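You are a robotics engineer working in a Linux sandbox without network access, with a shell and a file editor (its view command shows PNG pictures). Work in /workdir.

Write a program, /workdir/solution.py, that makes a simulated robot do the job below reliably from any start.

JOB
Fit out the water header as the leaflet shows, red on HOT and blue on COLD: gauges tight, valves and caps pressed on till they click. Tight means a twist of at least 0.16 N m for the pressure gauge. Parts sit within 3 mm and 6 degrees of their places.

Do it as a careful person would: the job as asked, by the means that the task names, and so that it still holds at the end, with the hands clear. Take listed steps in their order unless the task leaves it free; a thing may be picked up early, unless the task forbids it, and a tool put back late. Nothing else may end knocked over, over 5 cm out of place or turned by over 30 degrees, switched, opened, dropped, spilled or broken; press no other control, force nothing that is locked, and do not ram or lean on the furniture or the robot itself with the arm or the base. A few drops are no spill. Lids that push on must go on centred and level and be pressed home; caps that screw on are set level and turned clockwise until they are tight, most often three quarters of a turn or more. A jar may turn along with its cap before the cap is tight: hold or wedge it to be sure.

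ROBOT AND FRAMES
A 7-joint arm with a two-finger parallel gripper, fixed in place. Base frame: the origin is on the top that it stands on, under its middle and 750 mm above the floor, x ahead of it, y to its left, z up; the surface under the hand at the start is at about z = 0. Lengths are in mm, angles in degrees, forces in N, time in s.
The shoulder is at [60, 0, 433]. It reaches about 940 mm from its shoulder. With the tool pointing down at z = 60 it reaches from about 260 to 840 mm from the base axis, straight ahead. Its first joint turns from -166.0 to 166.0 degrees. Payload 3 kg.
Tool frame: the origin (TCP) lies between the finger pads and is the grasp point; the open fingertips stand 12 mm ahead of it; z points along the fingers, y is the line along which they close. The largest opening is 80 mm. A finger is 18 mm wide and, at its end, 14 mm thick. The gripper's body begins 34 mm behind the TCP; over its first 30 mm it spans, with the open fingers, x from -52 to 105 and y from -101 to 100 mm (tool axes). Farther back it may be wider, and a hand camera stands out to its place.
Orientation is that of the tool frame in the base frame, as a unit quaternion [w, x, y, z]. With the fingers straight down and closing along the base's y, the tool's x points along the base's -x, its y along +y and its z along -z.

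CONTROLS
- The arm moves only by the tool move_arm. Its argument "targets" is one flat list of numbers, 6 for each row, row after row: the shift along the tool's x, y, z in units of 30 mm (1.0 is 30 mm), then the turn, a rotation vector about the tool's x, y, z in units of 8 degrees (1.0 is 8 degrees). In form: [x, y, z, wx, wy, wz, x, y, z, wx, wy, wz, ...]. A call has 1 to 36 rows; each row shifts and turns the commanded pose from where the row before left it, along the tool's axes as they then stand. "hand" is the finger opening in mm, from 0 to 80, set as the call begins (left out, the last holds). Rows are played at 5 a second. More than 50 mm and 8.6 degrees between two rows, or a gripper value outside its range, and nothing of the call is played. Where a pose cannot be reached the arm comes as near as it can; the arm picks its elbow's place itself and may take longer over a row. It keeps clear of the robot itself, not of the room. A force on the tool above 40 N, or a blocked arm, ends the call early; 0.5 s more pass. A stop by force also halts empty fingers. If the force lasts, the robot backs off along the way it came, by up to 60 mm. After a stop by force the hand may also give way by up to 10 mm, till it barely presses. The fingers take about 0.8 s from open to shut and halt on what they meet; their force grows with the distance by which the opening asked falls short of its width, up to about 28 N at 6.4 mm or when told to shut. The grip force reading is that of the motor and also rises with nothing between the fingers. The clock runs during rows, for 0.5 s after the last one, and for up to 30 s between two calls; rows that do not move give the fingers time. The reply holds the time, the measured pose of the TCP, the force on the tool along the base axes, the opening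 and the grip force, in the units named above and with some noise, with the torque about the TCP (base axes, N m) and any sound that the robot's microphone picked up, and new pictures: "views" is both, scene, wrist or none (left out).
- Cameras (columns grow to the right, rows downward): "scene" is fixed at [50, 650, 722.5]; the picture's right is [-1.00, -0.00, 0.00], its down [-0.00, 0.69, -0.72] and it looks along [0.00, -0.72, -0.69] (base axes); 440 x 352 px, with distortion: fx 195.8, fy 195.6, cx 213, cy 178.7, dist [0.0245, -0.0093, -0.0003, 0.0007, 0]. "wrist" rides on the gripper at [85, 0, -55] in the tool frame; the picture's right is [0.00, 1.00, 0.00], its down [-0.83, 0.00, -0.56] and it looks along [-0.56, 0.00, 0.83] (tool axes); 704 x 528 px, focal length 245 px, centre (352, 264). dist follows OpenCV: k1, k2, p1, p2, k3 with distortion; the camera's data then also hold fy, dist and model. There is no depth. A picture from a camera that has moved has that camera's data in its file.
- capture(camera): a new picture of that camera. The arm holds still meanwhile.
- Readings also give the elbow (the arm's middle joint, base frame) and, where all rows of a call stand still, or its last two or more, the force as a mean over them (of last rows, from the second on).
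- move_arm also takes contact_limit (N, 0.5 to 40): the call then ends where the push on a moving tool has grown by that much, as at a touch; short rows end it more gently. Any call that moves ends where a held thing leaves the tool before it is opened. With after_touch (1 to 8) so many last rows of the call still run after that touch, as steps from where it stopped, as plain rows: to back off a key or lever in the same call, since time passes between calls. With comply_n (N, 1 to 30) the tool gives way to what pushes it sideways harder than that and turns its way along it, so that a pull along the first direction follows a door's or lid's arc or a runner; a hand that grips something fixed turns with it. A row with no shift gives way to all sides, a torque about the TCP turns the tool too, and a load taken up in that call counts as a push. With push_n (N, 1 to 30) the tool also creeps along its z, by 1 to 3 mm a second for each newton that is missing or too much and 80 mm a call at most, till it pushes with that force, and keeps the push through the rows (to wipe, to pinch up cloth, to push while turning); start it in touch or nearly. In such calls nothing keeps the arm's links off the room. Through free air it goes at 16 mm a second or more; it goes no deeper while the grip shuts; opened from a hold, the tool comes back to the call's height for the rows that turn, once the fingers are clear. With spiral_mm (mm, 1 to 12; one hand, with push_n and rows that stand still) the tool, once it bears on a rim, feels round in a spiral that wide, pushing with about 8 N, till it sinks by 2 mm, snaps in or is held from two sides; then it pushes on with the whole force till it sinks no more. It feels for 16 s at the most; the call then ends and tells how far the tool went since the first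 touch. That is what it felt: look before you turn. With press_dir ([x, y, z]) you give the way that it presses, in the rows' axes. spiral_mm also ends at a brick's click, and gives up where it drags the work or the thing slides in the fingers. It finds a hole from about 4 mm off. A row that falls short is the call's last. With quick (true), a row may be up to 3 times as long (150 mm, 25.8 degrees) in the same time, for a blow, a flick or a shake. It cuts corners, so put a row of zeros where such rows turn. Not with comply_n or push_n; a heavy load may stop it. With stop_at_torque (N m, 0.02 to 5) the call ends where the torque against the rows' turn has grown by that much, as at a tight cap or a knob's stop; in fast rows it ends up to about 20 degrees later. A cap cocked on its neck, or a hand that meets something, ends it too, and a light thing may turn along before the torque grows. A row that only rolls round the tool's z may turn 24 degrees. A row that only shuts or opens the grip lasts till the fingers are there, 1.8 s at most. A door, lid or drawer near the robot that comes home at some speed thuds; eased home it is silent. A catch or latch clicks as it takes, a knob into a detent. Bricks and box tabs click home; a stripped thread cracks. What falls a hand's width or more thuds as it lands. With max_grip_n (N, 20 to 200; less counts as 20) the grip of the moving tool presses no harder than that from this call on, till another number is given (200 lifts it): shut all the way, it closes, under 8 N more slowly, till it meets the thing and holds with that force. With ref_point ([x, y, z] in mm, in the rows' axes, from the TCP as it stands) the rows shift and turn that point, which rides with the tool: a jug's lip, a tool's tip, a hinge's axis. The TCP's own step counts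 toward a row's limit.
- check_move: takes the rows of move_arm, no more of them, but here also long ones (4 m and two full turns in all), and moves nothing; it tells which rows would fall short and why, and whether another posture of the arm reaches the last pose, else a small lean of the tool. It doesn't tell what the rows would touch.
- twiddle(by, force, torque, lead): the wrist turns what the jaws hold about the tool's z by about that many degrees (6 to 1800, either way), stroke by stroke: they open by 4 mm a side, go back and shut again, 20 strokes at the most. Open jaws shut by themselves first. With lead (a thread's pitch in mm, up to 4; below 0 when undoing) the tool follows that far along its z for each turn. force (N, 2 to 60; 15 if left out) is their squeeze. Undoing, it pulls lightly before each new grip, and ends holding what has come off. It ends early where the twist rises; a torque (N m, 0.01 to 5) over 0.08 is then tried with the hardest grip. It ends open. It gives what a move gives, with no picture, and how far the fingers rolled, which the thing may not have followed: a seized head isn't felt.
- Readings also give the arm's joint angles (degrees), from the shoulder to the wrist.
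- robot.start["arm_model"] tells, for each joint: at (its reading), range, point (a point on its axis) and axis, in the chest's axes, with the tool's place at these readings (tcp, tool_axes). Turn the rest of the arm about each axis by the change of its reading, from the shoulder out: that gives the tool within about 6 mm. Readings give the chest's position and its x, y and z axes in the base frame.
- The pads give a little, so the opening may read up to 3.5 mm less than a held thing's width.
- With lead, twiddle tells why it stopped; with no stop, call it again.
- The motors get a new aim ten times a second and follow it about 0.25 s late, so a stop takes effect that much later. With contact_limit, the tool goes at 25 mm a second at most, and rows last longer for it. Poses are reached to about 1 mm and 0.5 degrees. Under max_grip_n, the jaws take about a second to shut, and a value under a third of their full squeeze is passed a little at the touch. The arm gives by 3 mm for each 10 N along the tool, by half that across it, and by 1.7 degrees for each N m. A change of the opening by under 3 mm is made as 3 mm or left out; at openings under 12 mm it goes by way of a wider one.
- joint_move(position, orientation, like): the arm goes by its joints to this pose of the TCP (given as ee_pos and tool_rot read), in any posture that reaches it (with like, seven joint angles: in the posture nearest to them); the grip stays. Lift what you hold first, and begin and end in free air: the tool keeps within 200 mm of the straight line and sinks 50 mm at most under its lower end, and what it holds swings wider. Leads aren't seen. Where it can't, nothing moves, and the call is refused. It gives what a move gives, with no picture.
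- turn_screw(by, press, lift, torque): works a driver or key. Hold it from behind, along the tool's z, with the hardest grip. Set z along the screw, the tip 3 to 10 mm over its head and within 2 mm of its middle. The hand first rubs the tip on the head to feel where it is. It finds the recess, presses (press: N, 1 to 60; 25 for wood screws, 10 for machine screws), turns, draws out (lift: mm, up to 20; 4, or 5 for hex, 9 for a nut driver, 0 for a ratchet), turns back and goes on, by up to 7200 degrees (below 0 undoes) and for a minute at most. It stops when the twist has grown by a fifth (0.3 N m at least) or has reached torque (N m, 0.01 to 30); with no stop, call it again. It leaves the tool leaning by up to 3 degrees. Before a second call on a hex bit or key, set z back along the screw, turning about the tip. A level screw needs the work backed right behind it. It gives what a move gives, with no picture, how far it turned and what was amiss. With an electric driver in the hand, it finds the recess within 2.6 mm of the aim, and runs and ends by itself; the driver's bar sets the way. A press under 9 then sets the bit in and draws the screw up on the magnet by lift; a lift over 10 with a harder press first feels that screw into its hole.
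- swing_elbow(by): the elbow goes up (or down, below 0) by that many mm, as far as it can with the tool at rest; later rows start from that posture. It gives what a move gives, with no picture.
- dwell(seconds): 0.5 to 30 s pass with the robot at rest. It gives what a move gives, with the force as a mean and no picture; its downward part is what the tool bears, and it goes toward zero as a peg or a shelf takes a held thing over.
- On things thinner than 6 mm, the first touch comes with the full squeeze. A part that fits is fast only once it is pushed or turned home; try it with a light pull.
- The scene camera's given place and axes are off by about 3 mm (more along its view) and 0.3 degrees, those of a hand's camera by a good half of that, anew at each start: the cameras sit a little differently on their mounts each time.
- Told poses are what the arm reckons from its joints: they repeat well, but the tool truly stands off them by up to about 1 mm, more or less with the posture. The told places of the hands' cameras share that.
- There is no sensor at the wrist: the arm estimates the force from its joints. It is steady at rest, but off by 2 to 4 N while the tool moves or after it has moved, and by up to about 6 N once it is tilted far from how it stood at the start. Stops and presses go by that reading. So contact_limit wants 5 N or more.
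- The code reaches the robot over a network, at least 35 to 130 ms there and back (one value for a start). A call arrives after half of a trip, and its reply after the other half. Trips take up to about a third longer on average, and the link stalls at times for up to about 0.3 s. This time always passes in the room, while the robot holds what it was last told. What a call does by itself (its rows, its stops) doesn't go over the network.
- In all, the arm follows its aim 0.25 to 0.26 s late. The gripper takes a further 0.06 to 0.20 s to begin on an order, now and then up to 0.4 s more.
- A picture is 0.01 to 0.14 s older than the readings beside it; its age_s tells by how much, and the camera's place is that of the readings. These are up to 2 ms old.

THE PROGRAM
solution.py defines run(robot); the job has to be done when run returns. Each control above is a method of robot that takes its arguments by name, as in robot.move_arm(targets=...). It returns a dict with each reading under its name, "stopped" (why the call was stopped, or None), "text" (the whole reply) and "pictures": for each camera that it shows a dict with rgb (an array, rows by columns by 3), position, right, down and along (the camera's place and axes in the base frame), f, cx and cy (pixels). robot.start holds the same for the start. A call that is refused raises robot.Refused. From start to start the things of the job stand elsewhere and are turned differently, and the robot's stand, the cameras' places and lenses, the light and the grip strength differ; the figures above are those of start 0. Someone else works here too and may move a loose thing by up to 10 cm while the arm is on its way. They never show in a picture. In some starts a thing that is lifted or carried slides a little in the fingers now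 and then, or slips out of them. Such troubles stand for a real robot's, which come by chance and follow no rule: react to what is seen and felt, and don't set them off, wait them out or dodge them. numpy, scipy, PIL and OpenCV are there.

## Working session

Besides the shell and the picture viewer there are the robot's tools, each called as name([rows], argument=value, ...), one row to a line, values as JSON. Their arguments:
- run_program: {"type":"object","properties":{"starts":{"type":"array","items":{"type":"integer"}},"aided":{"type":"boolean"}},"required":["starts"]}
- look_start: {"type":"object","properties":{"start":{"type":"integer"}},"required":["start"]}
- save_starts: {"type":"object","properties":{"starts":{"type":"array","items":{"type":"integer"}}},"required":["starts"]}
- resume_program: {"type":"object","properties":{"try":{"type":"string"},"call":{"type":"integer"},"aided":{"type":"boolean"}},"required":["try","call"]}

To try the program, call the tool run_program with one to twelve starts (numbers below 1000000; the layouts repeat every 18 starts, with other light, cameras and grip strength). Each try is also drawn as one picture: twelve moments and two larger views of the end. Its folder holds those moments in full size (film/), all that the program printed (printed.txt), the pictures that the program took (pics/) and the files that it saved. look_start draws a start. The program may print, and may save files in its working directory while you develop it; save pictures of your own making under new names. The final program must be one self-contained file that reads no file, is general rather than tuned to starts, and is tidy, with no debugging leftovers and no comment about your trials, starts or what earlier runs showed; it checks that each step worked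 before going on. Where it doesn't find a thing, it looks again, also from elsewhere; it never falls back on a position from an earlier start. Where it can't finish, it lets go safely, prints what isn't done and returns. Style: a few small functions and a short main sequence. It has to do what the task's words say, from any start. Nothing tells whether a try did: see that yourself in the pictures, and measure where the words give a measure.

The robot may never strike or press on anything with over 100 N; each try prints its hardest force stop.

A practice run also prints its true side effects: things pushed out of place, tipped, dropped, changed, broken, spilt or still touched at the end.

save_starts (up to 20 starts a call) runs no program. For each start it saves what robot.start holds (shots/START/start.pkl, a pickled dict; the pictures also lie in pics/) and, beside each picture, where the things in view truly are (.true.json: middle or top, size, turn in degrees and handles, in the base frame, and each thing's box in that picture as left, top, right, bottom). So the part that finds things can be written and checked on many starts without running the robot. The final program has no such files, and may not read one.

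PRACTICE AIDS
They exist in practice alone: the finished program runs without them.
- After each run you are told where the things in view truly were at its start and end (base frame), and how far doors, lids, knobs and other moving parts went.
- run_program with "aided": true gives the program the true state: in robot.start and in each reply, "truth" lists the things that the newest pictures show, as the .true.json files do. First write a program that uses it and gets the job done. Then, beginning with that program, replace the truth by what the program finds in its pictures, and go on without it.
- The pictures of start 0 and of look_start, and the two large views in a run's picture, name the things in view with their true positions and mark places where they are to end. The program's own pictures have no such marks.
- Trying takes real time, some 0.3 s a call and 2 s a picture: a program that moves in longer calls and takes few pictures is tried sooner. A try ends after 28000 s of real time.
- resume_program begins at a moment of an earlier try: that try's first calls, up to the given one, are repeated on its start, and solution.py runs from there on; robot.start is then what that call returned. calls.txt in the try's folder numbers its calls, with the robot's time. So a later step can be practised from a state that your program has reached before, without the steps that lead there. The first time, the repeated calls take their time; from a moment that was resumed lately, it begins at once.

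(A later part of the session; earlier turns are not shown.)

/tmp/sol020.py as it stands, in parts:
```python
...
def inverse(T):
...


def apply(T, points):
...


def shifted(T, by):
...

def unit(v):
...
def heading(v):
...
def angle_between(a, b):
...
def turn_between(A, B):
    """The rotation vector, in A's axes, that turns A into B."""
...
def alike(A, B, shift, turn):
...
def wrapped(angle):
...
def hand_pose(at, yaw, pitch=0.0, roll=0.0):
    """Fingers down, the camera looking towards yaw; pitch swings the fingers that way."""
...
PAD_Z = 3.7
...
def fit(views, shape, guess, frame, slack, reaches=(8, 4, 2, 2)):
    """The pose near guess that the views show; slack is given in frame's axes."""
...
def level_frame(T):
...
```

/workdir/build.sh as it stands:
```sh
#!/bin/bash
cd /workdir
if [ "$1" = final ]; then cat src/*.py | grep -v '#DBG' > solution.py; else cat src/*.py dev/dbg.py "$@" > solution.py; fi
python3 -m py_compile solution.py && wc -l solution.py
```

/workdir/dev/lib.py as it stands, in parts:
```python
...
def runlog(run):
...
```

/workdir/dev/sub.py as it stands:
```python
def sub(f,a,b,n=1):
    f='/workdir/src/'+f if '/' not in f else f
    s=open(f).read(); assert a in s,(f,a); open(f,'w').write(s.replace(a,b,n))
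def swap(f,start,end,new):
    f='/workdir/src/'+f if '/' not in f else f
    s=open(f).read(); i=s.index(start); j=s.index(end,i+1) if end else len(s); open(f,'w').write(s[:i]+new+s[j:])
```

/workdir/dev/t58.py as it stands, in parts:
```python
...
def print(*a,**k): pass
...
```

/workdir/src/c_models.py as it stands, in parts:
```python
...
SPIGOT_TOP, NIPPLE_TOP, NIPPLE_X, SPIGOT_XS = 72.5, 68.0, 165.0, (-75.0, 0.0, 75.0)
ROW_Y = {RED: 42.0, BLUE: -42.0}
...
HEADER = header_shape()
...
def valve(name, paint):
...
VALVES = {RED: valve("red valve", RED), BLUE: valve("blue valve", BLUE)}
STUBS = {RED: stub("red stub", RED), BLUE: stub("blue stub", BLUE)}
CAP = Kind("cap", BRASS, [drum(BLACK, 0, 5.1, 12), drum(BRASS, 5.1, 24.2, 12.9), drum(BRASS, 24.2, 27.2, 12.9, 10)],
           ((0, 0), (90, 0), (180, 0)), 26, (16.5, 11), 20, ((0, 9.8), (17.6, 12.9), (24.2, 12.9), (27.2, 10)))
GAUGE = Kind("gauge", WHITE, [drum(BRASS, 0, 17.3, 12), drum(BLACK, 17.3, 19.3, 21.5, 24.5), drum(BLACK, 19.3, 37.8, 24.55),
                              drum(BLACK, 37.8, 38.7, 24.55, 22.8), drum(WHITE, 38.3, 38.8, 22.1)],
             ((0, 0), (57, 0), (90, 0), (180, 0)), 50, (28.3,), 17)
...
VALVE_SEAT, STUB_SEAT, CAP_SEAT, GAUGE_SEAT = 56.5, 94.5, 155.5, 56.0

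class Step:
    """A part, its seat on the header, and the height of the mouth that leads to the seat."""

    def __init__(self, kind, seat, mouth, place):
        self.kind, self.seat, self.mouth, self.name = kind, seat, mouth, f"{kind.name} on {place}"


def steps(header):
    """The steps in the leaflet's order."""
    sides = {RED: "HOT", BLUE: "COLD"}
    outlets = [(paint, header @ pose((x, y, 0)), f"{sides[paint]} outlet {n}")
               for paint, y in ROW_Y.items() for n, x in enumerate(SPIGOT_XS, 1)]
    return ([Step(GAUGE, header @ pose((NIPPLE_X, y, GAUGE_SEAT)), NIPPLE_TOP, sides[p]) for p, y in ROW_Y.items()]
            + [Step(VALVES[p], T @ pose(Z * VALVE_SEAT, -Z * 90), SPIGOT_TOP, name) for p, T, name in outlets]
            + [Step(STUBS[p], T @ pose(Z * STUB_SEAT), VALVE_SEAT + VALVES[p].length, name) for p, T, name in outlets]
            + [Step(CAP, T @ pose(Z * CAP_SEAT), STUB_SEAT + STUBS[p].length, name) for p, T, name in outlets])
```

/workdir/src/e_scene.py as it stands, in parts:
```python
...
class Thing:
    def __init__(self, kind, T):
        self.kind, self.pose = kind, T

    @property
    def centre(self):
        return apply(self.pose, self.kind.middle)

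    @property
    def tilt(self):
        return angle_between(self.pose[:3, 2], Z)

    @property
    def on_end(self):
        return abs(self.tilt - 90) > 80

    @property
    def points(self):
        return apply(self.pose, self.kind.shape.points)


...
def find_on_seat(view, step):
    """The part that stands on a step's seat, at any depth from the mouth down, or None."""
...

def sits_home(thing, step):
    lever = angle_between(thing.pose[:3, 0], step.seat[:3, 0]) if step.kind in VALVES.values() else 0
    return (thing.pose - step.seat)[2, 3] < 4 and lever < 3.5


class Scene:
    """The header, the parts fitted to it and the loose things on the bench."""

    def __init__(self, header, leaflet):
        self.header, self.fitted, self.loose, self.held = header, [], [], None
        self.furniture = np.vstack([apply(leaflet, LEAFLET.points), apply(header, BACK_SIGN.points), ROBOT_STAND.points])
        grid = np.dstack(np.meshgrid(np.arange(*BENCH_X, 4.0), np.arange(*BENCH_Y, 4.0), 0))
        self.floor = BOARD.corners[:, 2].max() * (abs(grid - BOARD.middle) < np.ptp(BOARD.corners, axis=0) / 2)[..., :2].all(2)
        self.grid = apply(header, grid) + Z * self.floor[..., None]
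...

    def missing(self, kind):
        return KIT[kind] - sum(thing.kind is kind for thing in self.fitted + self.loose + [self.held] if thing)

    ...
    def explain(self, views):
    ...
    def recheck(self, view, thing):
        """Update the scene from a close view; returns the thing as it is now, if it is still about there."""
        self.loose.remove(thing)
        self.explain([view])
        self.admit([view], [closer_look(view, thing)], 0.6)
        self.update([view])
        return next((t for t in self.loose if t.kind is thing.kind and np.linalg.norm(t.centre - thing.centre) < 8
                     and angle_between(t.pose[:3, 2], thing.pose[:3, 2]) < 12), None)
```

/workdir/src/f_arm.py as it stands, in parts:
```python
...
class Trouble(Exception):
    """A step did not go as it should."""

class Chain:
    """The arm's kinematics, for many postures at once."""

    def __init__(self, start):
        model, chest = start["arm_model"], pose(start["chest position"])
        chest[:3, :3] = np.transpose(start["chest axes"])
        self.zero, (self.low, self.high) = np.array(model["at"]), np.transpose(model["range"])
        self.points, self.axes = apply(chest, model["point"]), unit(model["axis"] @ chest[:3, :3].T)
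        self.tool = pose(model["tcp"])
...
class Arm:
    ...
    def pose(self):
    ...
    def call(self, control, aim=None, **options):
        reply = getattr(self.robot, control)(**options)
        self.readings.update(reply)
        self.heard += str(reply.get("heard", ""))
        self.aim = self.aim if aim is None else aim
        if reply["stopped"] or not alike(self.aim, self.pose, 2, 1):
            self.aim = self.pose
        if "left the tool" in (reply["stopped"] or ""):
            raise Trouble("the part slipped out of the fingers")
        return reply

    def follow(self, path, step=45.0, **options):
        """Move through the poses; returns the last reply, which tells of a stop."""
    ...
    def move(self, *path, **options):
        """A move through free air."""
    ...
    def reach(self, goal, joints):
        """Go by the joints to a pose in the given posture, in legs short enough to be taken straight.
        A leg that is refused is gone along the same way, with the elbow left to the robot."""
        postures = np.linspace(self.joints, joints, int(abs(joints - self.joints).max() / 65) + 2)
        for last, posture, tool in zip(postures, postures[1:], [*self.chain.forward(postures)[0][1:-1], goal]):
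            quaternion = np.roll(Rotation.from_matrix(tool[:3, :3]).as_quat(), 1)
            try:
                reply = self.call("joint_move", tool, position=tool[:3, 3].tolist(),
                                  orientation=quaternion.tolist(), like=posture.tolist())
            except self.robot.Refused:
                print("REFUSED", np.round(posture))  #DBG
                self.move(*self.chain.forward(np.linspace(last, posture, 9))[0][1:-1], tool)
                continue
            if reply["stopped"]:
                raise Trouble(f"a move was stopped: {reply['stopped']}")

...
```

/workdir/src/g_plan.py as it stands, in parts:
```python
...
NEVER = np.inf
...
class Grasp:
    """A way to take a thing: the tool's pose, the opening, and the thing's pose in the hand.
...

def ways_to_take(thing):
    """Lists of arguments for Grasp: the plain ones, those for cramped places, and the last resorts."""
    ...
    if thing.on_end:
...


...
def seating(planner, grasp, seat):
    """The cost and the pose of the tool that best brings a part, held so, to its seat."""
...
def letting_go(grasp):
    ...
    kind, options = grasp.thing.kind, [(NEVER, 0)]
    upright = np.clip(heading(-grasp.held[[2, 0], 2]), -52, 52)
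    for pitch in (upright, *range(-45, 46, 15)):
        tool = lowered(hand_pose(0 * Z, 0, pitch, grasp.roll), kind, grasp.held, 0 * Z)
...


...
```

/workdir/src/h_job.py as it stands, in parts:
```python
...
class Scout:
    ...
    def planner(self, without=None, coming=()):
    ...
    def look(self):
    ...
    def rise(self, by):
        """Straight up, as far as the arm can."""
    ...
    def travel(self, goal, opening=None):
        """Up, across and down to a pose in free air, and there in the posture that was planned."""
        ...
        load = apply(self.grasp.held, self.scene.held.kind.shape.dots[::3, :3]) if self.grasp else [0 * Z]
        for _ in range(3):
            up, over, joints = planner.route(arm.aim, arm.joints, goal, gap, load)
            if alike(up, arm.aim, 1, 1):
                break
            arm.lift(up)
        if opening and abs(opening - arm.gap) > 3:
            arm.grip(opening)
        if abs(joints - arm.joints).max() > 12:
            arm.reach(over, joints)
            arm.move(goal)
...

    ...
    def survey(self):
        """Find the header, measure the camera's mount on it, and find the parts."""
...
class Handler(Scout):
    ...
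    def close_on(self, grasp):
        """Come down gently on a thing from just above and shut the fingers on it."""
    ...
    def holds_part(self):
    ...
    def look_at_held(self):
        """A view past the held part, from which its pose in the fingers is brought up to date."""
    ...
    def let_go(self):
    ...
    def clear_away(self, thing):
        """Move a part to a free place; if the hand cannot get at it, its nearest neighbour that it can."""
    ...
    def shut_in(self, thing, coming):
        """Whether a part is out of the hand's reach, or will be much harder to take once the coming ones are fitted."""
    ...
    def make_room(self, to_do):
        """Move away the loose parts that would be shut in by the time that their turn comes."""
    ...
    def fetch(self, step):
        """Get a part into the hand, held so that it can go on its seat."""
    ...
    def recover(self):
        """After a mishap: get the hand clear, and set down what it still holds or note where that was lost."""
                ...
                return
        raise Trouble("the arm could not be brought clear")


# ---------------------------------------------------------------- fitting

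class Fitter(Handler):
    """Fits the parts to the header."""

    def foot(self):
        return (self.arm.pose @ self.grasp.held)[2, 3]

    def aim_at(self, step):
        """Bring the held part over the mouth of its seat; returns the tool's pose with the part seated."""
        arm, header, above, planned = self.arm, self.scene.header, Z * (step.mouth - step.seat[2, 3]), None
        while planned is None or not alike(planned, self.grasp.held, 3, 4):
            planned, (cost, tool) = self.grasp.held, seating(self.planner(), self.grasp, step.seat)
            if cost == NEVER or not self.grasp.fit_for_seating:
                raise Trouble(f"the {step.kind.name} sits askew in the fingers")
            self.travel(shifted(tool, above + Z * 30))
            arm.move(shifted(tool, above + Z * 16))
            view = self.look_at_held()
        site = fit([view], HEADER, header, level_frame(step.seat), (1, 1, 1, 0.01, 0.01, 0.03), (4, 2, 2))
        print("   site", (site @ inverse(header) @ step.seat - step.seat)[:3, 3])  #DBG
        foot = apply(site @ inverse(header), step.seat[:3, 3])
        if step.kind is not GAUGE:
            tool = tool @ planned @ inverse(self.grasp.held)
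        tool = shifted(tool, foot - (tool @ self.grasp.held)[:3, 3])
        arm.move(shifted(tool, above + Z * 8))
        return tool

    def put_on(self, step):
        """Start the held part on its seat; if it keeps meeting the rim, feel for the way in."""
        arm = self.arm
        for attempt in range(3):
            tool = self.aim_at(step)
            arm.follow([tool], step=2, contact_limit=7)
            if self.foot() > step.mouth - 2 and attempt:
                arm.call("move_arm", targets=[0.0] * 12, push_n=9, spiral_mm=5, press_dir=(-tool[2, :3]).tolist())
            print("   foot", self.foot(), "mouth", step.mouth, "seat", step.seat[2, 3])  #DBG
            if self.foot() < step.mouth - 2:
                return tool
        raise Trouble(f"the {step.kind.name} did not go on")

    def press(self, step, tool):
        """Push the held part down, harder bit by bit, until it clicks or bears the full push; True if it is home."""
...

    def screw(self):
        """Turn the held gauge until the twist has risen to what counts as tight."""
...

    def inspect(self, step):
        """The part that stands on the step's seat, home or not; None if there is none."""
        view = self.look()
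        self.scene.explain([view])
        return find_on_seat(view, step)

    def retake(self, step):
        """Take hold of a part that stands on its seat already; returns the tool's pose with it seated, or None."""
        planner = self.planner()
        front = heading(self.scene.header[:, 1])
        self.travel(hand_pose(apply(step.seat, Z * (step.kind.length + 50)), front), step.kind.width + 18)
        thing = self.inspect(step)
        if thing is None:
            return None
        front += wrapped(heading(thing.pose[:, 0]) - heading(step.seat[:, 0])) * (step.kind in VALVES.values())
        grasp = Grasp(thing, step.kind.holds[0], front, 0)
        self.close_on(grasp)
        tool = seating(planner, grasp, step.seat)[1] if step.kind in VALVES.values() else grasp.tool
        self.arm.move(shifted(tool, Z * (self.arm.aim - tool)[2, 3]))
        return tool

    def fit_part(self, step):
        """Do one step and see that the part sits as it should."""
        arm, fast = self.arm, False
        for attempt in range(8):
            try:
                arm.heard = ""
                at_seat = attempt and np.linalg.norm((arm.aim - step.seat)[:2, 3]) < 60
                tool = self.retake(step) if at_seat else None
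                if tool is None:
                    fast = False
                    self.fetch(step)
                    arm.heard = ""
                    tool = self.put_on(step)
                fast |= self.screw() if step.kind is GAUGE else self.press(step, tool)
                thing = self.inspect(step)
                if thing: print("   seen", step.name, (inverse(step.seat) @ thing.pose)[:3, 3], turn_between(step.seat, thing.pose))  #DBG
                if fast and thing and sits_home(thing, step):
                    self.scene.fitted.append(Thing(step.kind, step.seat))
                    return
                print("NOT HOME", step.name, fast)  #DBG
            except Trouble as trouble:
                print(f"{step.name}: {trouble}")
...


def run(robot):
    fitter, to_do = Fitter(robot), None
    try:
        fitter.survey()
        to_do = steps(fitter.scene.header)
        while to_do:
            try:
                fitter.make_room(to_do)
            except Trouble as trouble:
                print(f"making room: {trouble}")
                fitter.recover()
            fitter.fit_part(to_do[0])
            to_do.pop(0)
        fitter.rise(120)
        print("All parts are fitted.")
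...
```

```bash
cd /workdir; cat > /tmp/e3.py <<'E'
exec(open('/workdir/dev/sub.py').read())
sub('e_scene.py','thing.centre) < 8\n','thing.centre) < 5\n')
sub('e_scene.py','''def sits_home(thing, step):''','''def header_near(view, header, seat):
    """The small shift by which a close view shows the header off its pose, as it bears on one seat."""
    return fit([view], HEADER, header, level_frame(seat), (1, 1, 1, 0.01, 0.01, 0.03), (4, 2, 2)) @ inverse(header)


def as_seated(view, header, step):
    """A part that is home. A stub has play there, so the view has to tell how it leans."""
    if step.kind not in STUBS.values():
        return Thing(step.kind, step.seat)
    seat = header_near(view, header, step.seat) @ step.seat
    seen = fit([view], step.kind.shape, seat, level_frame(seat), (0.2, 0.2, 0.2, 1.2, 1.2, 0.1))
    return Thing(step.kind, step.seat @ inverse(seat) @ seen)


def sits_home(thing, step):''')
sub('e_scene.py','''    def missing(self, kind):''','''    def way_in(self, step):
        """Where a part's foot has to come down: on its seat, or in line with the top of the stub that it goes on."""
        seat = step.seat[:3, 3]
        tops = [apply(thing.pose, 2 * thing.kind.middle) for thing in self.fitted if thing.kind in STUBS.values()]
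        return next((np.r_[top[:2], seat[2]] for top in tops if np.linalg.norm((top - seat)[:2]) < 10), seat)

    def missing(self, kind):''')
sub('c_models.py','''    """A part, its seat on the header, and the height of the mouth that leads to the seat."""
''','''    """A part, its seat on the header, the height of the mouth that leads to the seat,
    and the height under which the part's foot is surely past the rim."""
''')
sub('c_models.py','''f"{kind.name} on {place}"
''','''f"{kind.name} on {place}"
        self.entered = mouth - (2 if kind in VALVES.values() else 0.4 * (mouth - seat[2, 3]))
''')
swap('g_plan.py','''    @property
    def fit_for_seating''','def ways_to_take','''    @property
    def upright(self):
        """The pitch of the hand at which the held thing stands upright."""
        return heading(-self.held[[2, 0], 2])

    @property
    def fit_for_seating(self):
        """Whether the part is held near its top, between the pads, and straight enough for the camera to place it."""
        kind, pads = self.thing.kind, apply(inverse(self.held), Z * PAD_Z)
        lean, aside = (3, 2.6) if kind is GAUGE else (18, 7) if kind in VALVES.values() else (33, 7)
        return (not self.skew and self.lean < lean and self.upright < 20 and abs(pads[:2]).max() < aside
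                and -8 < pads[2] - kind.holds[0] < 12)


''')
sub('g_plan.py','''    upright = np.clip(heading(-grasp.held[[2, 0], 2]), -52, 52)
    for pitch in (upright, ''','''    for pitch in (np.clip(grasp.upright, -52, 52), ''')
swap('h_job.py','    def aim_at(self, step):','    def press(self','''    def aim_at(self, step):
        """Bring the held part over the mouth of its seat; returns the tool's pose with the part seated."""
        arm, above, planned = self.arm, Z * (step.mouth - step.seat[2, 3]), None
        while planned is None or not alike(planned, self.grasp.held, 3, 4):
            planned, (cost, tool) = self.grasp.held, seating(self.planner(), self.grasp, step.seat)
            if cost == NEVER or not self.grasp.fit_for_seating:
                raise Trouble(f"the {step.kind.name} sits askew in the fingers")
            self.travel(shifted(tool, above + Z * 30))
            arm.move(shifted(tool, above + Z * 16))
            view = self.look_at_held()
        foot = apply(header_near(view, self.scene.header, step.seat), self.scene.way_in(step))
        print("   site", foot - step.seat[:3, 3])  #DBG
        if step.kind is not GAUGE:
            tool = tool @ planned @ inverse(self.grasp.held)
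        return shifted(tool, foot - (tool @ self.grasp.held)[:3, 3])

    def put_on(self, step):
        """Start the held part on its seat. If it meets the rim, try farther and nearer, where the camera is least sure,
        and feel for the way in; but not with a cap, which would drag its stub along."""
        arm = self.arm
        for farther in (0, 1.5, -1.5, 3, -3):
            tool = self.aim_at(step)
            tool = shifted(tool, -farther * unit(tool[:3, 0] * [1, 1, 0]))
            arm.move(shifted(tool, Z * (step.mouth - step.seat[2, 3] + 8)))
            arm.follow([tool], step=2, contact_limit=7)
            if self.foot() > step.entered and farther and step.kind is not CAP:
                arm.call("move_arm", targets=[0.0] * 12, push_n=9, spiral_mm=5, press_dir=(-tool[2, :3]).tolist())
            print("   foot", self.foot(), "mouth", step.mouth, "seat", step.seat[2, 3])  #DBG
            if self.foot() < step.entered:
                return shifted(tool, (arm.pose - tool)[:3, 3] * [1, 1, 0]) if farther else tool
        raise Trouble(f"the {step.kind.name} did not go on")

''')
swap('h_job.py','    def inspect(self, step):','def run(robot)','''    def inspect(self, step):
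        """A view of the step's seat, and the part that stands on it, home or not, if there is one."""
        view = self.look()
        self.scene.explain([view])
        return view, find_on_seat(view, step)

    def retake(self, step):
        """Take hold of a part that stands on its seat already; returns the tool's pose with it seated, or None."""
        front = heading(self.scene.header[:, 1])
        self.travel(hand_pose(apply(step.seat, Z * (step.kind.length + 50)), front), step.kind.width + 18)
        _, thing = self.inspect(step)
        if thing is None:
            return None
        front += wrapped(heading(thing.pose[:, 0]) - heading(step.seat[:, 0])) * (step.kind in VALVES.values())
        grasp = Grasp(thing, step.kind.holds[0], front, 0)
        self.close_on(grasp)
        tool = seating(self.planner(), grasp, step.seat)[1] if step.kind in VALVES.values() else grasp.tool
        self.arm.move(shifted(tool, Z * (self.arm.aim - tool)[2, 3]))
        return tool

    def fit_part(self, step):
        """Do one step and see that the part sits as it should. One that does not is pushed or turned once more,
        and if that fails too, taken off and started anew."""
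        arm, fast, tries_on_seat = self.arm, False, 0
        for attempt in range(9):
            try:
                at_seat = attempt and np.linalg.norm((arm.aim - step.seat)[:2, 3]) < 60
                tool = self.retake(step) if at_seat else None
                if tool is None:
                    self.fetch(step)
                if tool is None or (tries_on_seat > 1 and not fast):
                    arm.heard, fast, tries_on_seat = "", False, 0
                    tool = self.put_on(step)
                tries_on_seat += 1
                fast |= self.screw() if step.kind is GAUGE else self.press(step, tool)
                view, thing = self.inspect(step)
                if thing: print("   seen", step.name, (inverse(step.seat) @ thing.pose)[:3, 3], turn_between(step.seat, thing.pose))  #DBG
                if fast and thing and sits_home(thing, step):
                    self.scene.fitted.append(as_seated(view, self.scene.header, step))
                    return
                print("NOT HOME", step.name, fast)  #DBG
            except Trouble as trouble:
                print(f"{step.name}: {trouble}")
                self.recover()
        raise Trouble(f"{step.name} could not be fitted")


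''')
E
python3 /tmp/e3.py; ./build.sh; cat > dev/t59.py <<'E'
exec(open('/workdir/dev/lib.py').read())
for p in (30,-30):
    g=Grasp(Thing(CAP,pose((400,0,0))),16.5,0,p); print(p,g.upright,g.fit_for_seating)
E
python3 dev/t59.py
```

```text
1691 solution.py
30 29.999999999999996 False
-30 -30.00000000000001 True
```

```bash
cd /workdir; for k in gauge valve stub cap; do echo $k; grep -h "^   seen.*$k" runs/02[67]_*/log.txt runs/030_*/log.txt | sed 's/.*\] \[/XX/;' >/dev/null; grep -h "^   seen.*$k" runs/02[67]_*/log.txt runs/030_*/log.txt | python3 -c "
import sys,re
print(sorted(round(float(re.findall(r'\[(.*?)\]',l)[0].split()[2]),1) for l in sys.stdin))"; done
```

```text
gauge
[-0.2, -0.2, 0.0, 0.2, 0.2, 0.2, 0.3, 0.3, 0.3, 0.4, 0.4, 0.4, 0.4, 0.5, 0.7, 0.7]
valve
[-1.0, -0.8, -0.6, -0.6, -0.2, -0.1, -0.1, -0.1, -0.1, 0.0, 0.1, 0.1, 0.1, 0.1, 0.1, 0.1, 0.2, 0.3, 0.4, 0.4, 0.4, 0.4, 0.4, 0.5, 0.5, 0.5, 0.5, 0.5, 0.5, 0.5, 0.6, 0.6, 0.6, 0.7, 0.7, 0.8, 0.8, 0.8, 0.9, 1.1, 1.2, 1.3, 1.3, 1.6, 1.6]
stub
[-0.5, 0.0, 0.1, 0.1, 0.2, 0.2, 0.3, 0.4, 0.4, 0.5, 0.5, 0.6, 0.6, 0.6, 0.7, 0.7, 0.7, 0.8, 0.8, 0.9, 0.9, 0.9, 1.0, 1.0, 1.0, 1.2, 1.2, 1.2, 1.2, 1.4, 1.6, 1.7, 1.7, 1.9, 2.0, 2.0, 2.0, 2.1, 2.2, 2.6, 2.8, 3.0, 4.5]
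cap
[-0.3, -0.0, 0.0, 0.1, 0.1, 0.1, 0.2, 0.3, 0.3, 0.4, 0.4, 0.4, 0.4, 0.4, 0.4, 0.5, 0.5, 0.5, 0.6, 0.6, 0.6, 0.7, 0.7, 0.8, 0.8, 0.8, 0.9, 0.9, 1.1, 1.1, 1.1, 1.1, 1.1, 1.1, 1.2, 1.3, 1.8, 2.2, 2.5, 2.6, 2.8, 5.8, 5.8, 6.4, 6.5, 6.5, 6.8, 7.1, 9.4]
```

```bash
cd /workdir; cat > /tmp/e4.py <<'E'
exec(open('/workdir/dev/sub.py').read())
swap('e_scene.py','def as_seated(','class Scene:','''def lean_of(view, header, step):
    """How far the top of a seated stub stands aside; it has some play in its valve."""
    seat = header_near(view, header, step.seat) @ step.seat
    seen = fit([view], step.kind.shape, seat, level_frame(seat), (0.2, 0.2, 0.2, 1.2, 1.2, 0.1))
    return apply(seen - seat, Z * step.kind.length) * [1, 1, 0]


def sits_home(thing, step):
    """Whether a part is seen down on its seat, as nearly as a view can tell, and a valve's lever where it belongs."""
    lever = angle_between(thing.pose[:3, 0], step.seat[:3, 0]) if step.kind in VALVES.values() else 0
    return (thing.pose - step.seat)[2, 3] < (2 if step.kind is GAUGE else 6 if step.cap else 4) and lever < 3.5


''')
swap('e_scene.py','    def way_in(','    def missing(','')
swap('c_models.py','class Step:',None,'''class Step:
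    """A part, its seat on the header, the height of the mouth that leads to the seat, and the height
    under which the part's foot is surely past the rim. A stub's step knows that of its cap."""

    def __init__(self, kind, seat, mouth, place, cap=None):
        self.kind, self.seat, self.mouth, self.cap, self.name = kind, seat, mouth, cap, f"{kind.name} on {place}"
        self.entered = mouth - (2 if kind in VALVES.values() else 0.4 * (mouth - seat[2, 3]))


def steps(header):
    """The steps in the leaflet's order."""
    sides = {RED: "HOT", BLUE: "COLD"}
    gauges = [Step(GAUGE, header @ pose((NIPPLE_X, y, GAUGE_SEAT)), NIPPLE_TOP, sides[p]) for p, y in ROW_Y.items()]
    valves, stubs, caps = [], [], []
    for paint, (n, x) in itertools.product(ROW_Y, enumerate(SPIGOT_XS, 1)):
        at, place = header @ pose((x, ROW_Y[paint], 0)), f"{sides[paint]} outlet {n}"
        valves.append(Step(VALVES[paint], at @ pose(Z * VALVE_SEAT, -Z * 90), SPIGOT_TOP, place))
        caps.append(Step(CAP, at @ pose(Z * CAP_SEAT), STUB_SEAT + STUBS[paint].length, place))
        stubs.append(Step(STUBS[paint], at @ pose(Z * STUB_SEAT), VALVE_SEAT + VALVES[paint].length, place, caps[-1]))
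    return gauges + valves + stubs + caps
''')
sub('h_job.py','step.seat), self.scene.way_in(step))','step.seat), step.seat[:3, 3])')
sub('h_job.py','''                    self.scene.fitted.append(as_seated(view, self.scene.header, step))
''','''                    self.scene.fitted.append(Thing(step.kind, step.seat))
                    if step.cap:
                        step.cap.seat = shifted(step.cap.seat, lean_of(view, self.scene.header, step))
''')
sub('h_job.py','''                if tool is None or (tries_on_seat > 1 and not fast):
                    arm.heard, fast, tries_on_seat = "", False, 0
''','''                arm.heard = ""
                if tool is None or (tries_on_seat > 1 and not fast):
                    fast, tries_on_seat = False, 0
''')
sub('f_arm.py','''class Chain:''','''class Refusal(Trouble):
    """The robot did not take a call."""


class Chain:''')
sub('f_arm.py','''        reply = getattr(self.robot, control)(**options)
''','''        try:
            reply = getattr(self.robot, control)(**options)
        except self.robot.Refused as refusal:
            raise Refusal(f"a call was refused: {refusal}") from None
''')
sub('f_arm.py','''            except self.robot.Refused:
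                print("REF''','''            except Refusal:
                print("REF''')
sub('h_job.py','''        raise Trouble("the arm could not be brought clear")
''','''        raise Trouble("the arm could not be brought clear")

    def withdraw(self):
        """Leave the hand empty and clear. A part for which no free place was found is put down right below."""
        with contextlib.suppress(Trouble):
            self.recover()
        with contextlib.suppress(Trouble):
            if self.holds_part():
                self.arm.follow([shifted(self.arm.aim, -Z * self.arm.aim[2, 3])], step=4, contact_limit=5)
                self.let_go()
            self.rise(80)
''')
swap('h_job.py','def run(robot):',None,'''def run(robot):
    fitter, to_do = Fitter(robot), steps(np.eye(4))
    try:
        fitter.survey()
        to_do = steps(fitter.scene.header)
        while to_do:
            fitter.make_room(to_do)
            fitter.fit_part(to_do[0])
            to_do.pop(0)
    except Trouble as trouble:
        print(f"Stopped: {trouble}.")
    fitter.withdraw()
    print("Not done: " + ", ".join(step.name for step in to_do) if to_do else "All parts are fitted.")
''')
sub('h_job.py','''                for _ in range(3):
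                    if thing in self.scene.loose and self.shut_in(thing, coming):
                        self.clear_away(thing)
''','''                for _ in range(3):
                    if thing not in self.scene.loose or not self.shut_in(thing, coming):
                        break
                    try:
                        self.clear_away(thing)
                    except Trouble as trouble:
                        print(f"Making room: {trouble}.")
                        self.recover()
''')
sub('h_job.py','''print(f"{step.name}: {trouble}")''','''print(f"The {step.name}: {trouble}.")''')
E
python3 /tmp/e4.py; ./build.sh
```

```text
1707 solution.py
```

run_program(starts=[3,4,0,6], aided=true)

```text
start 3: the program ran to its end; ended at 1351 s after 794 calls; force stops 0; side effects: none; picture: runs/032_start3/film.png
truly, at the start (base frame, mm): red pipe stub middle [108.0, 277.0, 45.0], turned -22.0 degrees; red pipe stub middle [62.0, 295.0, 45.0], turned -22.0 degrees; red pipe stub middle [16.0, 314.0, 45.0], turned -22.0 degrees; blue pipe stub middle [470.0, 448.0, 45.0], turned -11.0 degrees; blue pipe stub middle [519.0, 438.0, 45.0], turned -11.0 degrees; blue pipe stub middle [568.0, 429.0, 45.0], turned -11.0 degrees; red valve middle [258.0, 265.0, 11.0], turned -129.0 degrees; test cap middle [-128.0, 371.0, 14.0], turned 98.0 degrees; red valve middle [15.0, 415.0, 11.0], turned 151.0 degrees; test cap middle [333.0, 310.0, 14.0], turned 100.0 degrees; red valve middle [-218.0, 403.0, 11.0], turned 97.0 degrees; test cap middle [-76.0, 395.0, 14.0], turned -128.0 degrees; blue valve middle [672.0, 327.0, 11.0], turned 156.0 degrees; test cap middle [496.0, 316.0, 14.0], turned 55.0 degrees; blue valve middle [521.0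, 175.0, 11.0], turned -172.0 degrees; test cap middle [526.0, 249.0, 14.0], turned 29.0 degrees
truly, at the end (base frame, mm): red pipe stub middle [277.0, 482.0, 134.0], turned -11.0 degrees; red pipe stub middle [200.0, 482.0, 134.0], turned -12.0 degrees; red pipe stub middle [125.0, 482.0, 134.0], turned -46.0 degrees; blue pipe stub middle [126.0, 398.0, 134.0], turned -117.0 degrees; blue pipe stub middle [200.0, 399.0, 134.0], turned -60.0 degrees; blue pipe stub middle [276.0, 398.0, 134.0], turned -60.0 degrees; red valve middle [200.0, 476.0, 85.0], turned 1.0 degrees; test cap middle [200.0, 399.0, 170.0], turned -18.0 degrees; red valve middle [274.0, 476.0, 85.0], turned -11.0 degrees; test cap middle [126.0, 399.0, 170.0], turned 83.0 degrees; red valve middle [125.0, 476.0, 85.0], turned 0.0 degrees; test cap middle [277.0, 399.0, 170.0], turned 125.0 degrees; blue valve middle [200.0, 392.0, 85.0], turned 0.0 degrees; test cap middle [200.0, 483.0, 170.0], turned 56.0 degrees; blue valve middle [125.0, 392.0, 85.0], turned 0.0 degrees; test cap middle [278.0, 482.0, 170.0], turned -42.0 degrees
MOVED red valve [515.45  16.06  13.69]
MOVED blue valve [535.76  94.29  13.7 ]
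NOT HOME blue valve on COLD outlet 3 False
REFUSED [ 94.   3.  24. 151. -33.  31. -59.]
REFUSED [ 96.   6.  23. 149. -43.  43. -53.]
REFUSED [153.  -8. -33. 150. -30.  41. -62.]
REFUSED [ 62.  11.  58. 148. -45.  53. -52.]
REFUSED [108.  -3.  13. 148. -38.  53. -58.]
REFUSED [154. -17. -33. 148. -31.  52. -63.]
REFUSED [ 61.  18.  64. 144. -47.  67. -52.]
REFUSED [109.  -3.  16. 144. -38.  65. -58.]
REFUSED [156. -23. -32. 143. -30.  63. -64.]
All parts are fitted.
calls 785 t 1350.8 cpu 103

start 4: the program ran to its end; ended at 1489 s after 879 calls; force stops 0; side effects: none; picture: runs/032_start4/film.png
truly, at the start (base frame, mm): red pipe stub middle [392.0, 214.0, 45.0], turned -49.0 degrees; red pipe stub middle [359.0, 252.0, 45.0], turned -49.0 degrees; red pipe stub middle [326.0, 290.0, 45.0], turned -49.0 degrees; blue pipe stub middle [754.0, -78.0, 45.0], turned -38.0 degrees; blue pipe stub middle [793.0, -109.0, 45.0], turned -38.0 degrees; blue pipe stub middle [833.0, -139.0, 45.0], turned -38.0 degrees; red valve middle [328.0, -121.0, 11.0], turned 24.0 degrees; test cap middle [537.0, -58.0, 14.0], turned 34.0 degrees; red valve middle [154.0, 398.0, 11.0], turned 143.0 degrees; test cap middle [267.0, 58.0, 14.0], turned -7.0 degrees; red valve middle [388.0, 342.0, 11.0], turned 4.0 degrees; test cap middle [285.0, 133.0, 14.0], turned 9.0 degrees; blue valve middle [628.0, -211.0, 11.0], turned 58.0 degrees; test cap middle [495.0, -25.0, 14.0], turned -101.0 degrees; blue valve middle [684.0, -158.0, 11.0], turned 151.0 degrees; test cap middle [603.0, -371.0, 14.0], turned 171.0 degrees
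truly, at the end (base frame, mm): red pipe stub middle [500.0, 182.0, 134.0], turned 76.0 degrees; red pipe stub middle [606.0, 76.0, 134.0], turned -175.0 degrees; red pipe stub middle [554.0, 130.0, 134.0], turned -40.0 degrees; blue pipe stub middle [441.0, 123.0, 134.0], turned -138.0 degrees; blue pipe stub middle [494.0, 71.0, 134.0], turned -48.0 degrees; blue pipe stub middle [547.0, 17.0, 134.0], turned -32.0 degrees; red valve middle [496.0, 178.0, 85.0], turned -45.0 degrees; test cap middle [606.0, 77.0, 170.0], turned 28.0 degrees; red valve middle [549.0, 125.0, 85.0], turned -47.0 degrees; test cap middle [441.0, 123.0, 170.0], turned 29.0 degrees; red valve middle [602.0, 72.0, 85.0], turned -45.0 degrees; test cap middle [554.0, 130.0, 170.0], turned -9.0 degrees; blue valve middle [490.0, 66.0, 85.0], turned -44.0 degrees; test cap middle [495.0, 72.0, 170.0], turned -63.0 degrees; blue valve middle [436.0, 118.0, 85.0], turned -45.0 degrees; test cap middle [547.0, 18.0, 170.0], turned 119.0 degrees
The red valve on HOT outlet 2: the part slipped out of the fingers.
The blue valve on COLD outlet 1: the part slipped out of the fingers.
MOVED blue valve [ 461.77 -182.51   13.68]
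MOVED blue valve [ 375.06 -381.7    28.5 ]
The red stub on HOT outlet 1: the red stub sits askew in the fingers.
The cap on HOT outlet 2: the part slipped out of the fingers.
MOVED cap [ 538.48 -365.11   13.6 ]
All parts are fitted.
calls 879 t 1488.5 cpu 132

start 0: the program ran to its end; ended at 1315 s after 744 calls; force stops 0; side effects: none; picture: runs/032_start0/film.png
truly, at the start (base frame, mm): red pipe stub middle [168.0, 206.0, 45.0], turned -54.0 degrees; red pipe stub middle [138.0, 247.0, 45.0], turned -54.0 degrees; red pipe stub middle [108.0, 287.0, 45.0], turned -54.0 degrees; blue pipe stub middle [613.0, -141.0, 45.0], turned -49.0 degrees; blue pipe stub middle [645.0, -179.0, 45.0], turned -49.0 degrees; blue pipe stub middle [678.0, -217.0, 45.0], turned -49.0 degrees; red valve middle [290.0, -40.0, 11.0], turned 161.0 degrees; test cap middle [-44.0, 380.0, 14.0], turned -163.0 degrees; red valve middle [368.0, 22.0, 11.0], turned -43.0 degrees; test cap middle [303.0, 236.0, 14.0], turned 136.0 degrees; red valve middle [107.0, 422.0, 11.0], turned -120.0 degrees; test cap middle [259.0, 317.0, 14.0], turned -18.0 degrees; blue valve middle [649.0, -36.0, 11.0], turned -48.0 degrees; test cap middle [419.0, -134.0, 14.0], turned 32.0 degrees; blue valve middle [676.0, -342.0, 11.0], turned -168.0 degrees; test cap middle [436.0, -38.0, 14.0], turned -14.0 degrees
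truly, at the end (base frame, mm): red pipe stub middle [500.0, 111.0, 134.0], turned 87.0 degrees; red pipe stub middle [447.0, 164.0, 134.0], turned -82.0 degrees; red pipe stub middle [395.0, 217.0, 134.0], turned -90.0 degrees; blue pipe stub middle [336.0, 158.0, 134.0], turned -155.0 degrees; blue pipe stub middle [388.0, 105.0, 134.0], turned -135.0 degrees; blue pipe stub middle [442.0, 51.0, 134.0], turned -134.0 degrees; red valve middle [496.0, 107.0, 85.0], turned -46.0 degrees; test cap middle [337.0, 158.0, 170.0], turned 152.0 degrees; red valve middle [442.0, 161.0, 85.0], turned -60.0 degrees; test cap middle [443.0, 51.0, 170.0], turned -132.0 degrees; red valve middle [390.0, 213.0, 85.0], turned -42.0 degrees; test cap middle [501.0, 111.0, 170.0], turned -84.0 degrees; blue valve middle [437.0, 48.0, 85.0], turned -45.0 degrees; test cap middle [396.0, 217.0, 170.0], turned 128.0 degrees; blue valve middle [384.0, 101.0, 85.0], turned -46.0 degrees; test cap middle [389.0, 105.0, 170.0], turned -28.0 degrees
The red valve on HOT outlet 1: the part slipped out of the fingers.
MOVED red valve [ 62.09 447.01  14.19]
MOVED red valve [ 367.19 -361.21   13.7 ]
All parts are fitted.
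calls 744 t 1314.8 cpu 125

start 6: the program ran to its end; ended at 1333 s after 761 calls; force stops 0; side effects: none; picture: runs/032_start6/film.png
truly, at the start (base frame, mm): red pipe stub middle [272.0, 343.0, 45.0], turned -45.0 degrees; red pipe stub middle [237.0, 378.0, 45.0], turned -45.0 degrees; red pipe stub middle [202.0, 414.0, 45.0], turned -45.0 degrees; blue pipe stub middle [653.0, -15.0, 45.0], turned -54.0 degrees; blue pipe stub middle [682.0, -56.0, 45.0], turned -54.0 degrees; blue pipe stub middle [711.0, -96.0, 45.0], turned -54.0 degrees; red valve middle [297.0, 436.0, 11.0], turned 105.0 degrees; test cap middle [288.0, 164.0, 14.0], turned 165.0 degrees; red valve middle [334.0, 85.0, 11.0], turned 110.0 degrees; test cap middle [223.0, 57.0, 14.0], turned -43.0 degrees; red valve middle [170.0, 293.0, 11.0], turned -24.0 degrees; test cap middle [42.0, 334.0, 14.0], turned -28.0 degrees; blue valve middle [362.0, -24.0, 11.0], turned -86.0 degrees; test cap middle [484.0, -1.0, 14.0], turned 152.0 degrees; blue valve middle [521.0, -80.0, 11.0], turned -71.0 degrees; test cap middle [489.0, -167.0, 14.0], turned 168.0 degrees
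truly, at the end (base frame, mm): red pipe stub middle [501.0, 181.0, 134.0], turned -60.0 degrees; red pipe stub middle [394.0, 287.0, 134.0], turned 178.0 degrees; red pipe stub middle [447.0, 234.0, 134.0], turned 146.0 degrees; blue pipe stub middle [335.0, 228.0, 134.0], turned -148.0 degrees; blue pipe stub middle [387.0, 175.0, 134.0], turned -147.0 degrees; blue pipe stub middle [441.0, 122.0, 134.0], turned -150.0 degrees; red valve middle [443.0, 231.0, 85.0], turned -45.0 degrees; test cap middle [441.0, 122.0, 170.0], turned -168.0 degrees; red valve middle [496.0, 178.0, 85.0], turned -45.0 degrees; test cap middle [387.0, 175.0, 170.0], turned -33.0 degrees; red valve middle [390.0, 284.0, 85.0], turned -45.0 degrees; test cap middle [335.0, 228.0, 170.0], turned -69.0 degrees; blue valve middle [437.0, 118.0, 85.0], turned -44.0 degrees; test cap middle [394.0, 287.0, 170.0], turned -163.0 degrees; blue valve middle [330.0, 224.0, 85.0], turned -45.0 degrees; test cap middle [448.0, 234.0, 170.0], turned 120.0 degrees
All parts are fitted.
calls 761 t 1332.8 cpu 108
```

```bash
cd /workdir; cat > dev/t60.py <<'E'
exec(open('/workdir/dev/lib.py').read())
for run in sys.argv[1:]:
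    P=runlog(run); hd=P[-1]['header']; H=inverse(hd); last={}
    for i,p in enumerate(P,1):
        for t in p['truth'] or []:
            c=apply(H,t['centre'])
            if 'valve' in t['name'] and abs(c[2]-85)<3 and abs(c[0])<90:
                k=(round(c[0]/75),int(np.sign(c[1]+6))); y=round(wrapped(t['yaw']-heading(hd[:,0])))
                if k not in last or abs(last[k]-y)>1: print(run,'pic',i,'call',p['n'],k,y,'first' if k not in last else 'CHANGED',len(p['fitted'])); last[k]=y
E
OMP_NUM_THREADS=1 python3 dev/t60.py 032_start3 032_start0 032_start4 032_start6; grep -h "seen.*valve" runs/032_start3/log.txt runs/032_start0/log.txt
```

```text
032_start3 pic 25 call 151 (-1, 1) 0 first 2
032_start3 pic 32 call 213 (0, 1) 1 first 3
032_start3 pic 41 call 278 (1, 1) 0 first 4
032_start3 pic 50 call 343 (-1, -1) 0 first 5
032_start3 pic 57 call 403 (0, -1) 0 first 6
032_start3 pic 78 call 559 (1, 1) -7 CHANGED 10
032_start3 pic 79 call 568 (1, 1) -11 CHANGED 10
032_start0 pic 28 call 154 (-1, 1) 3 first 2
032_start0 pic 36 call 216 (0, 1) 1 first 3
032_start0 pic 41 call 262 (1, 1) -1 first 4
032_start0 pic 46 call 305 (-1, -1) 3 first 5
032_start0 pic 53 call 364 (0, -1) -1 first 6
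032_start0 pic 60 call 425 (1, -1) 0 first 7
032_start0 pic 68 call 479 (0, 1) -4 CHANGED 9
032_start0 pic 69 call 486 (0, 1) -13 CHANGED 9
032_start0 pic 70 call 495 (0, 1) -15 CHANGED 9
032_start4 pic 26 call 160 (-1, 1) 0 first 2
032_start4 pic 37 call 252 (0, 1) -2 first 3
032_start4 pic 45 call 321 (1, 1) 0 first 4
032_start4 pic 58 call 408 (-1, -1) 0 first 5
032_start4 pic 64 call 456 (0, -1) 1 first 6
032_start6 pic 27 call 165 (-1, 1) 0 first 2
032_start6 pic 34 call 228 (0, 1) 0 first 3
032_start6 pic 41 call 287 (1, 1) 0 first 4
032_start6 pic 49 call 352 (-1, -1) 0 first 5
032_start6 pic 63 call 466 (1, -1) 1 first 7
   seen red valve on HOT outlet 1 [ 0.32 -0.02  0.81] [-0.12 -1.62 -0.41]
   seen red valve on HOT outlet 2 [ 0.46 -0.1   0.52] [-0.23 -1.18 -0.01]
   seen red valve on HOT outlet 3 [0.26 0.11 0.87] [-0.32 -1.02 -0.67]
   seen blue valve on COLD outlet 1 [0.41 0.09 1.39] [-0.12 -2.17  0.02]
   seen blue valve on COLD outlet 2 [ 0.47 -0.07  1.16] [ 0.01 -1.75 -0.08]
   seen blue valve on COLD outlet 3 [ 0.46 -0.13  5.13] [ 0.15 -0.28  0.14]
   seen blue valve on COLD outlet 3 [ 0.57 -0.19  0.83] [ 0.18 -1.06 -0.35]
   seen red valve on HOT outlet 1 [ 0.44 -0.07 -0.04] [-0.86 -0.37  3.48]
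   seen red valve on HOT outlet 2 [0.43 0.17 0.93] [-0.7  -0.87  0.15]
   seen red valve on HOT outlet 3 [0.23 0.09 0.66] [-0.79 -0.92 -1.43]
   seen blue valve on COLD outlet 1 [0.58 0.12 0.88] [-1.24 -0.81  1.76]
   seen blue valve on COLD outlet 2 [0.5  0.11 0.84] [-0.73 -1.81 -0.96]
   seen blue valve on COLD outlet 3 [ 0.7  -0.18  2.29] [-0.25 -1.46 -0.16]
```

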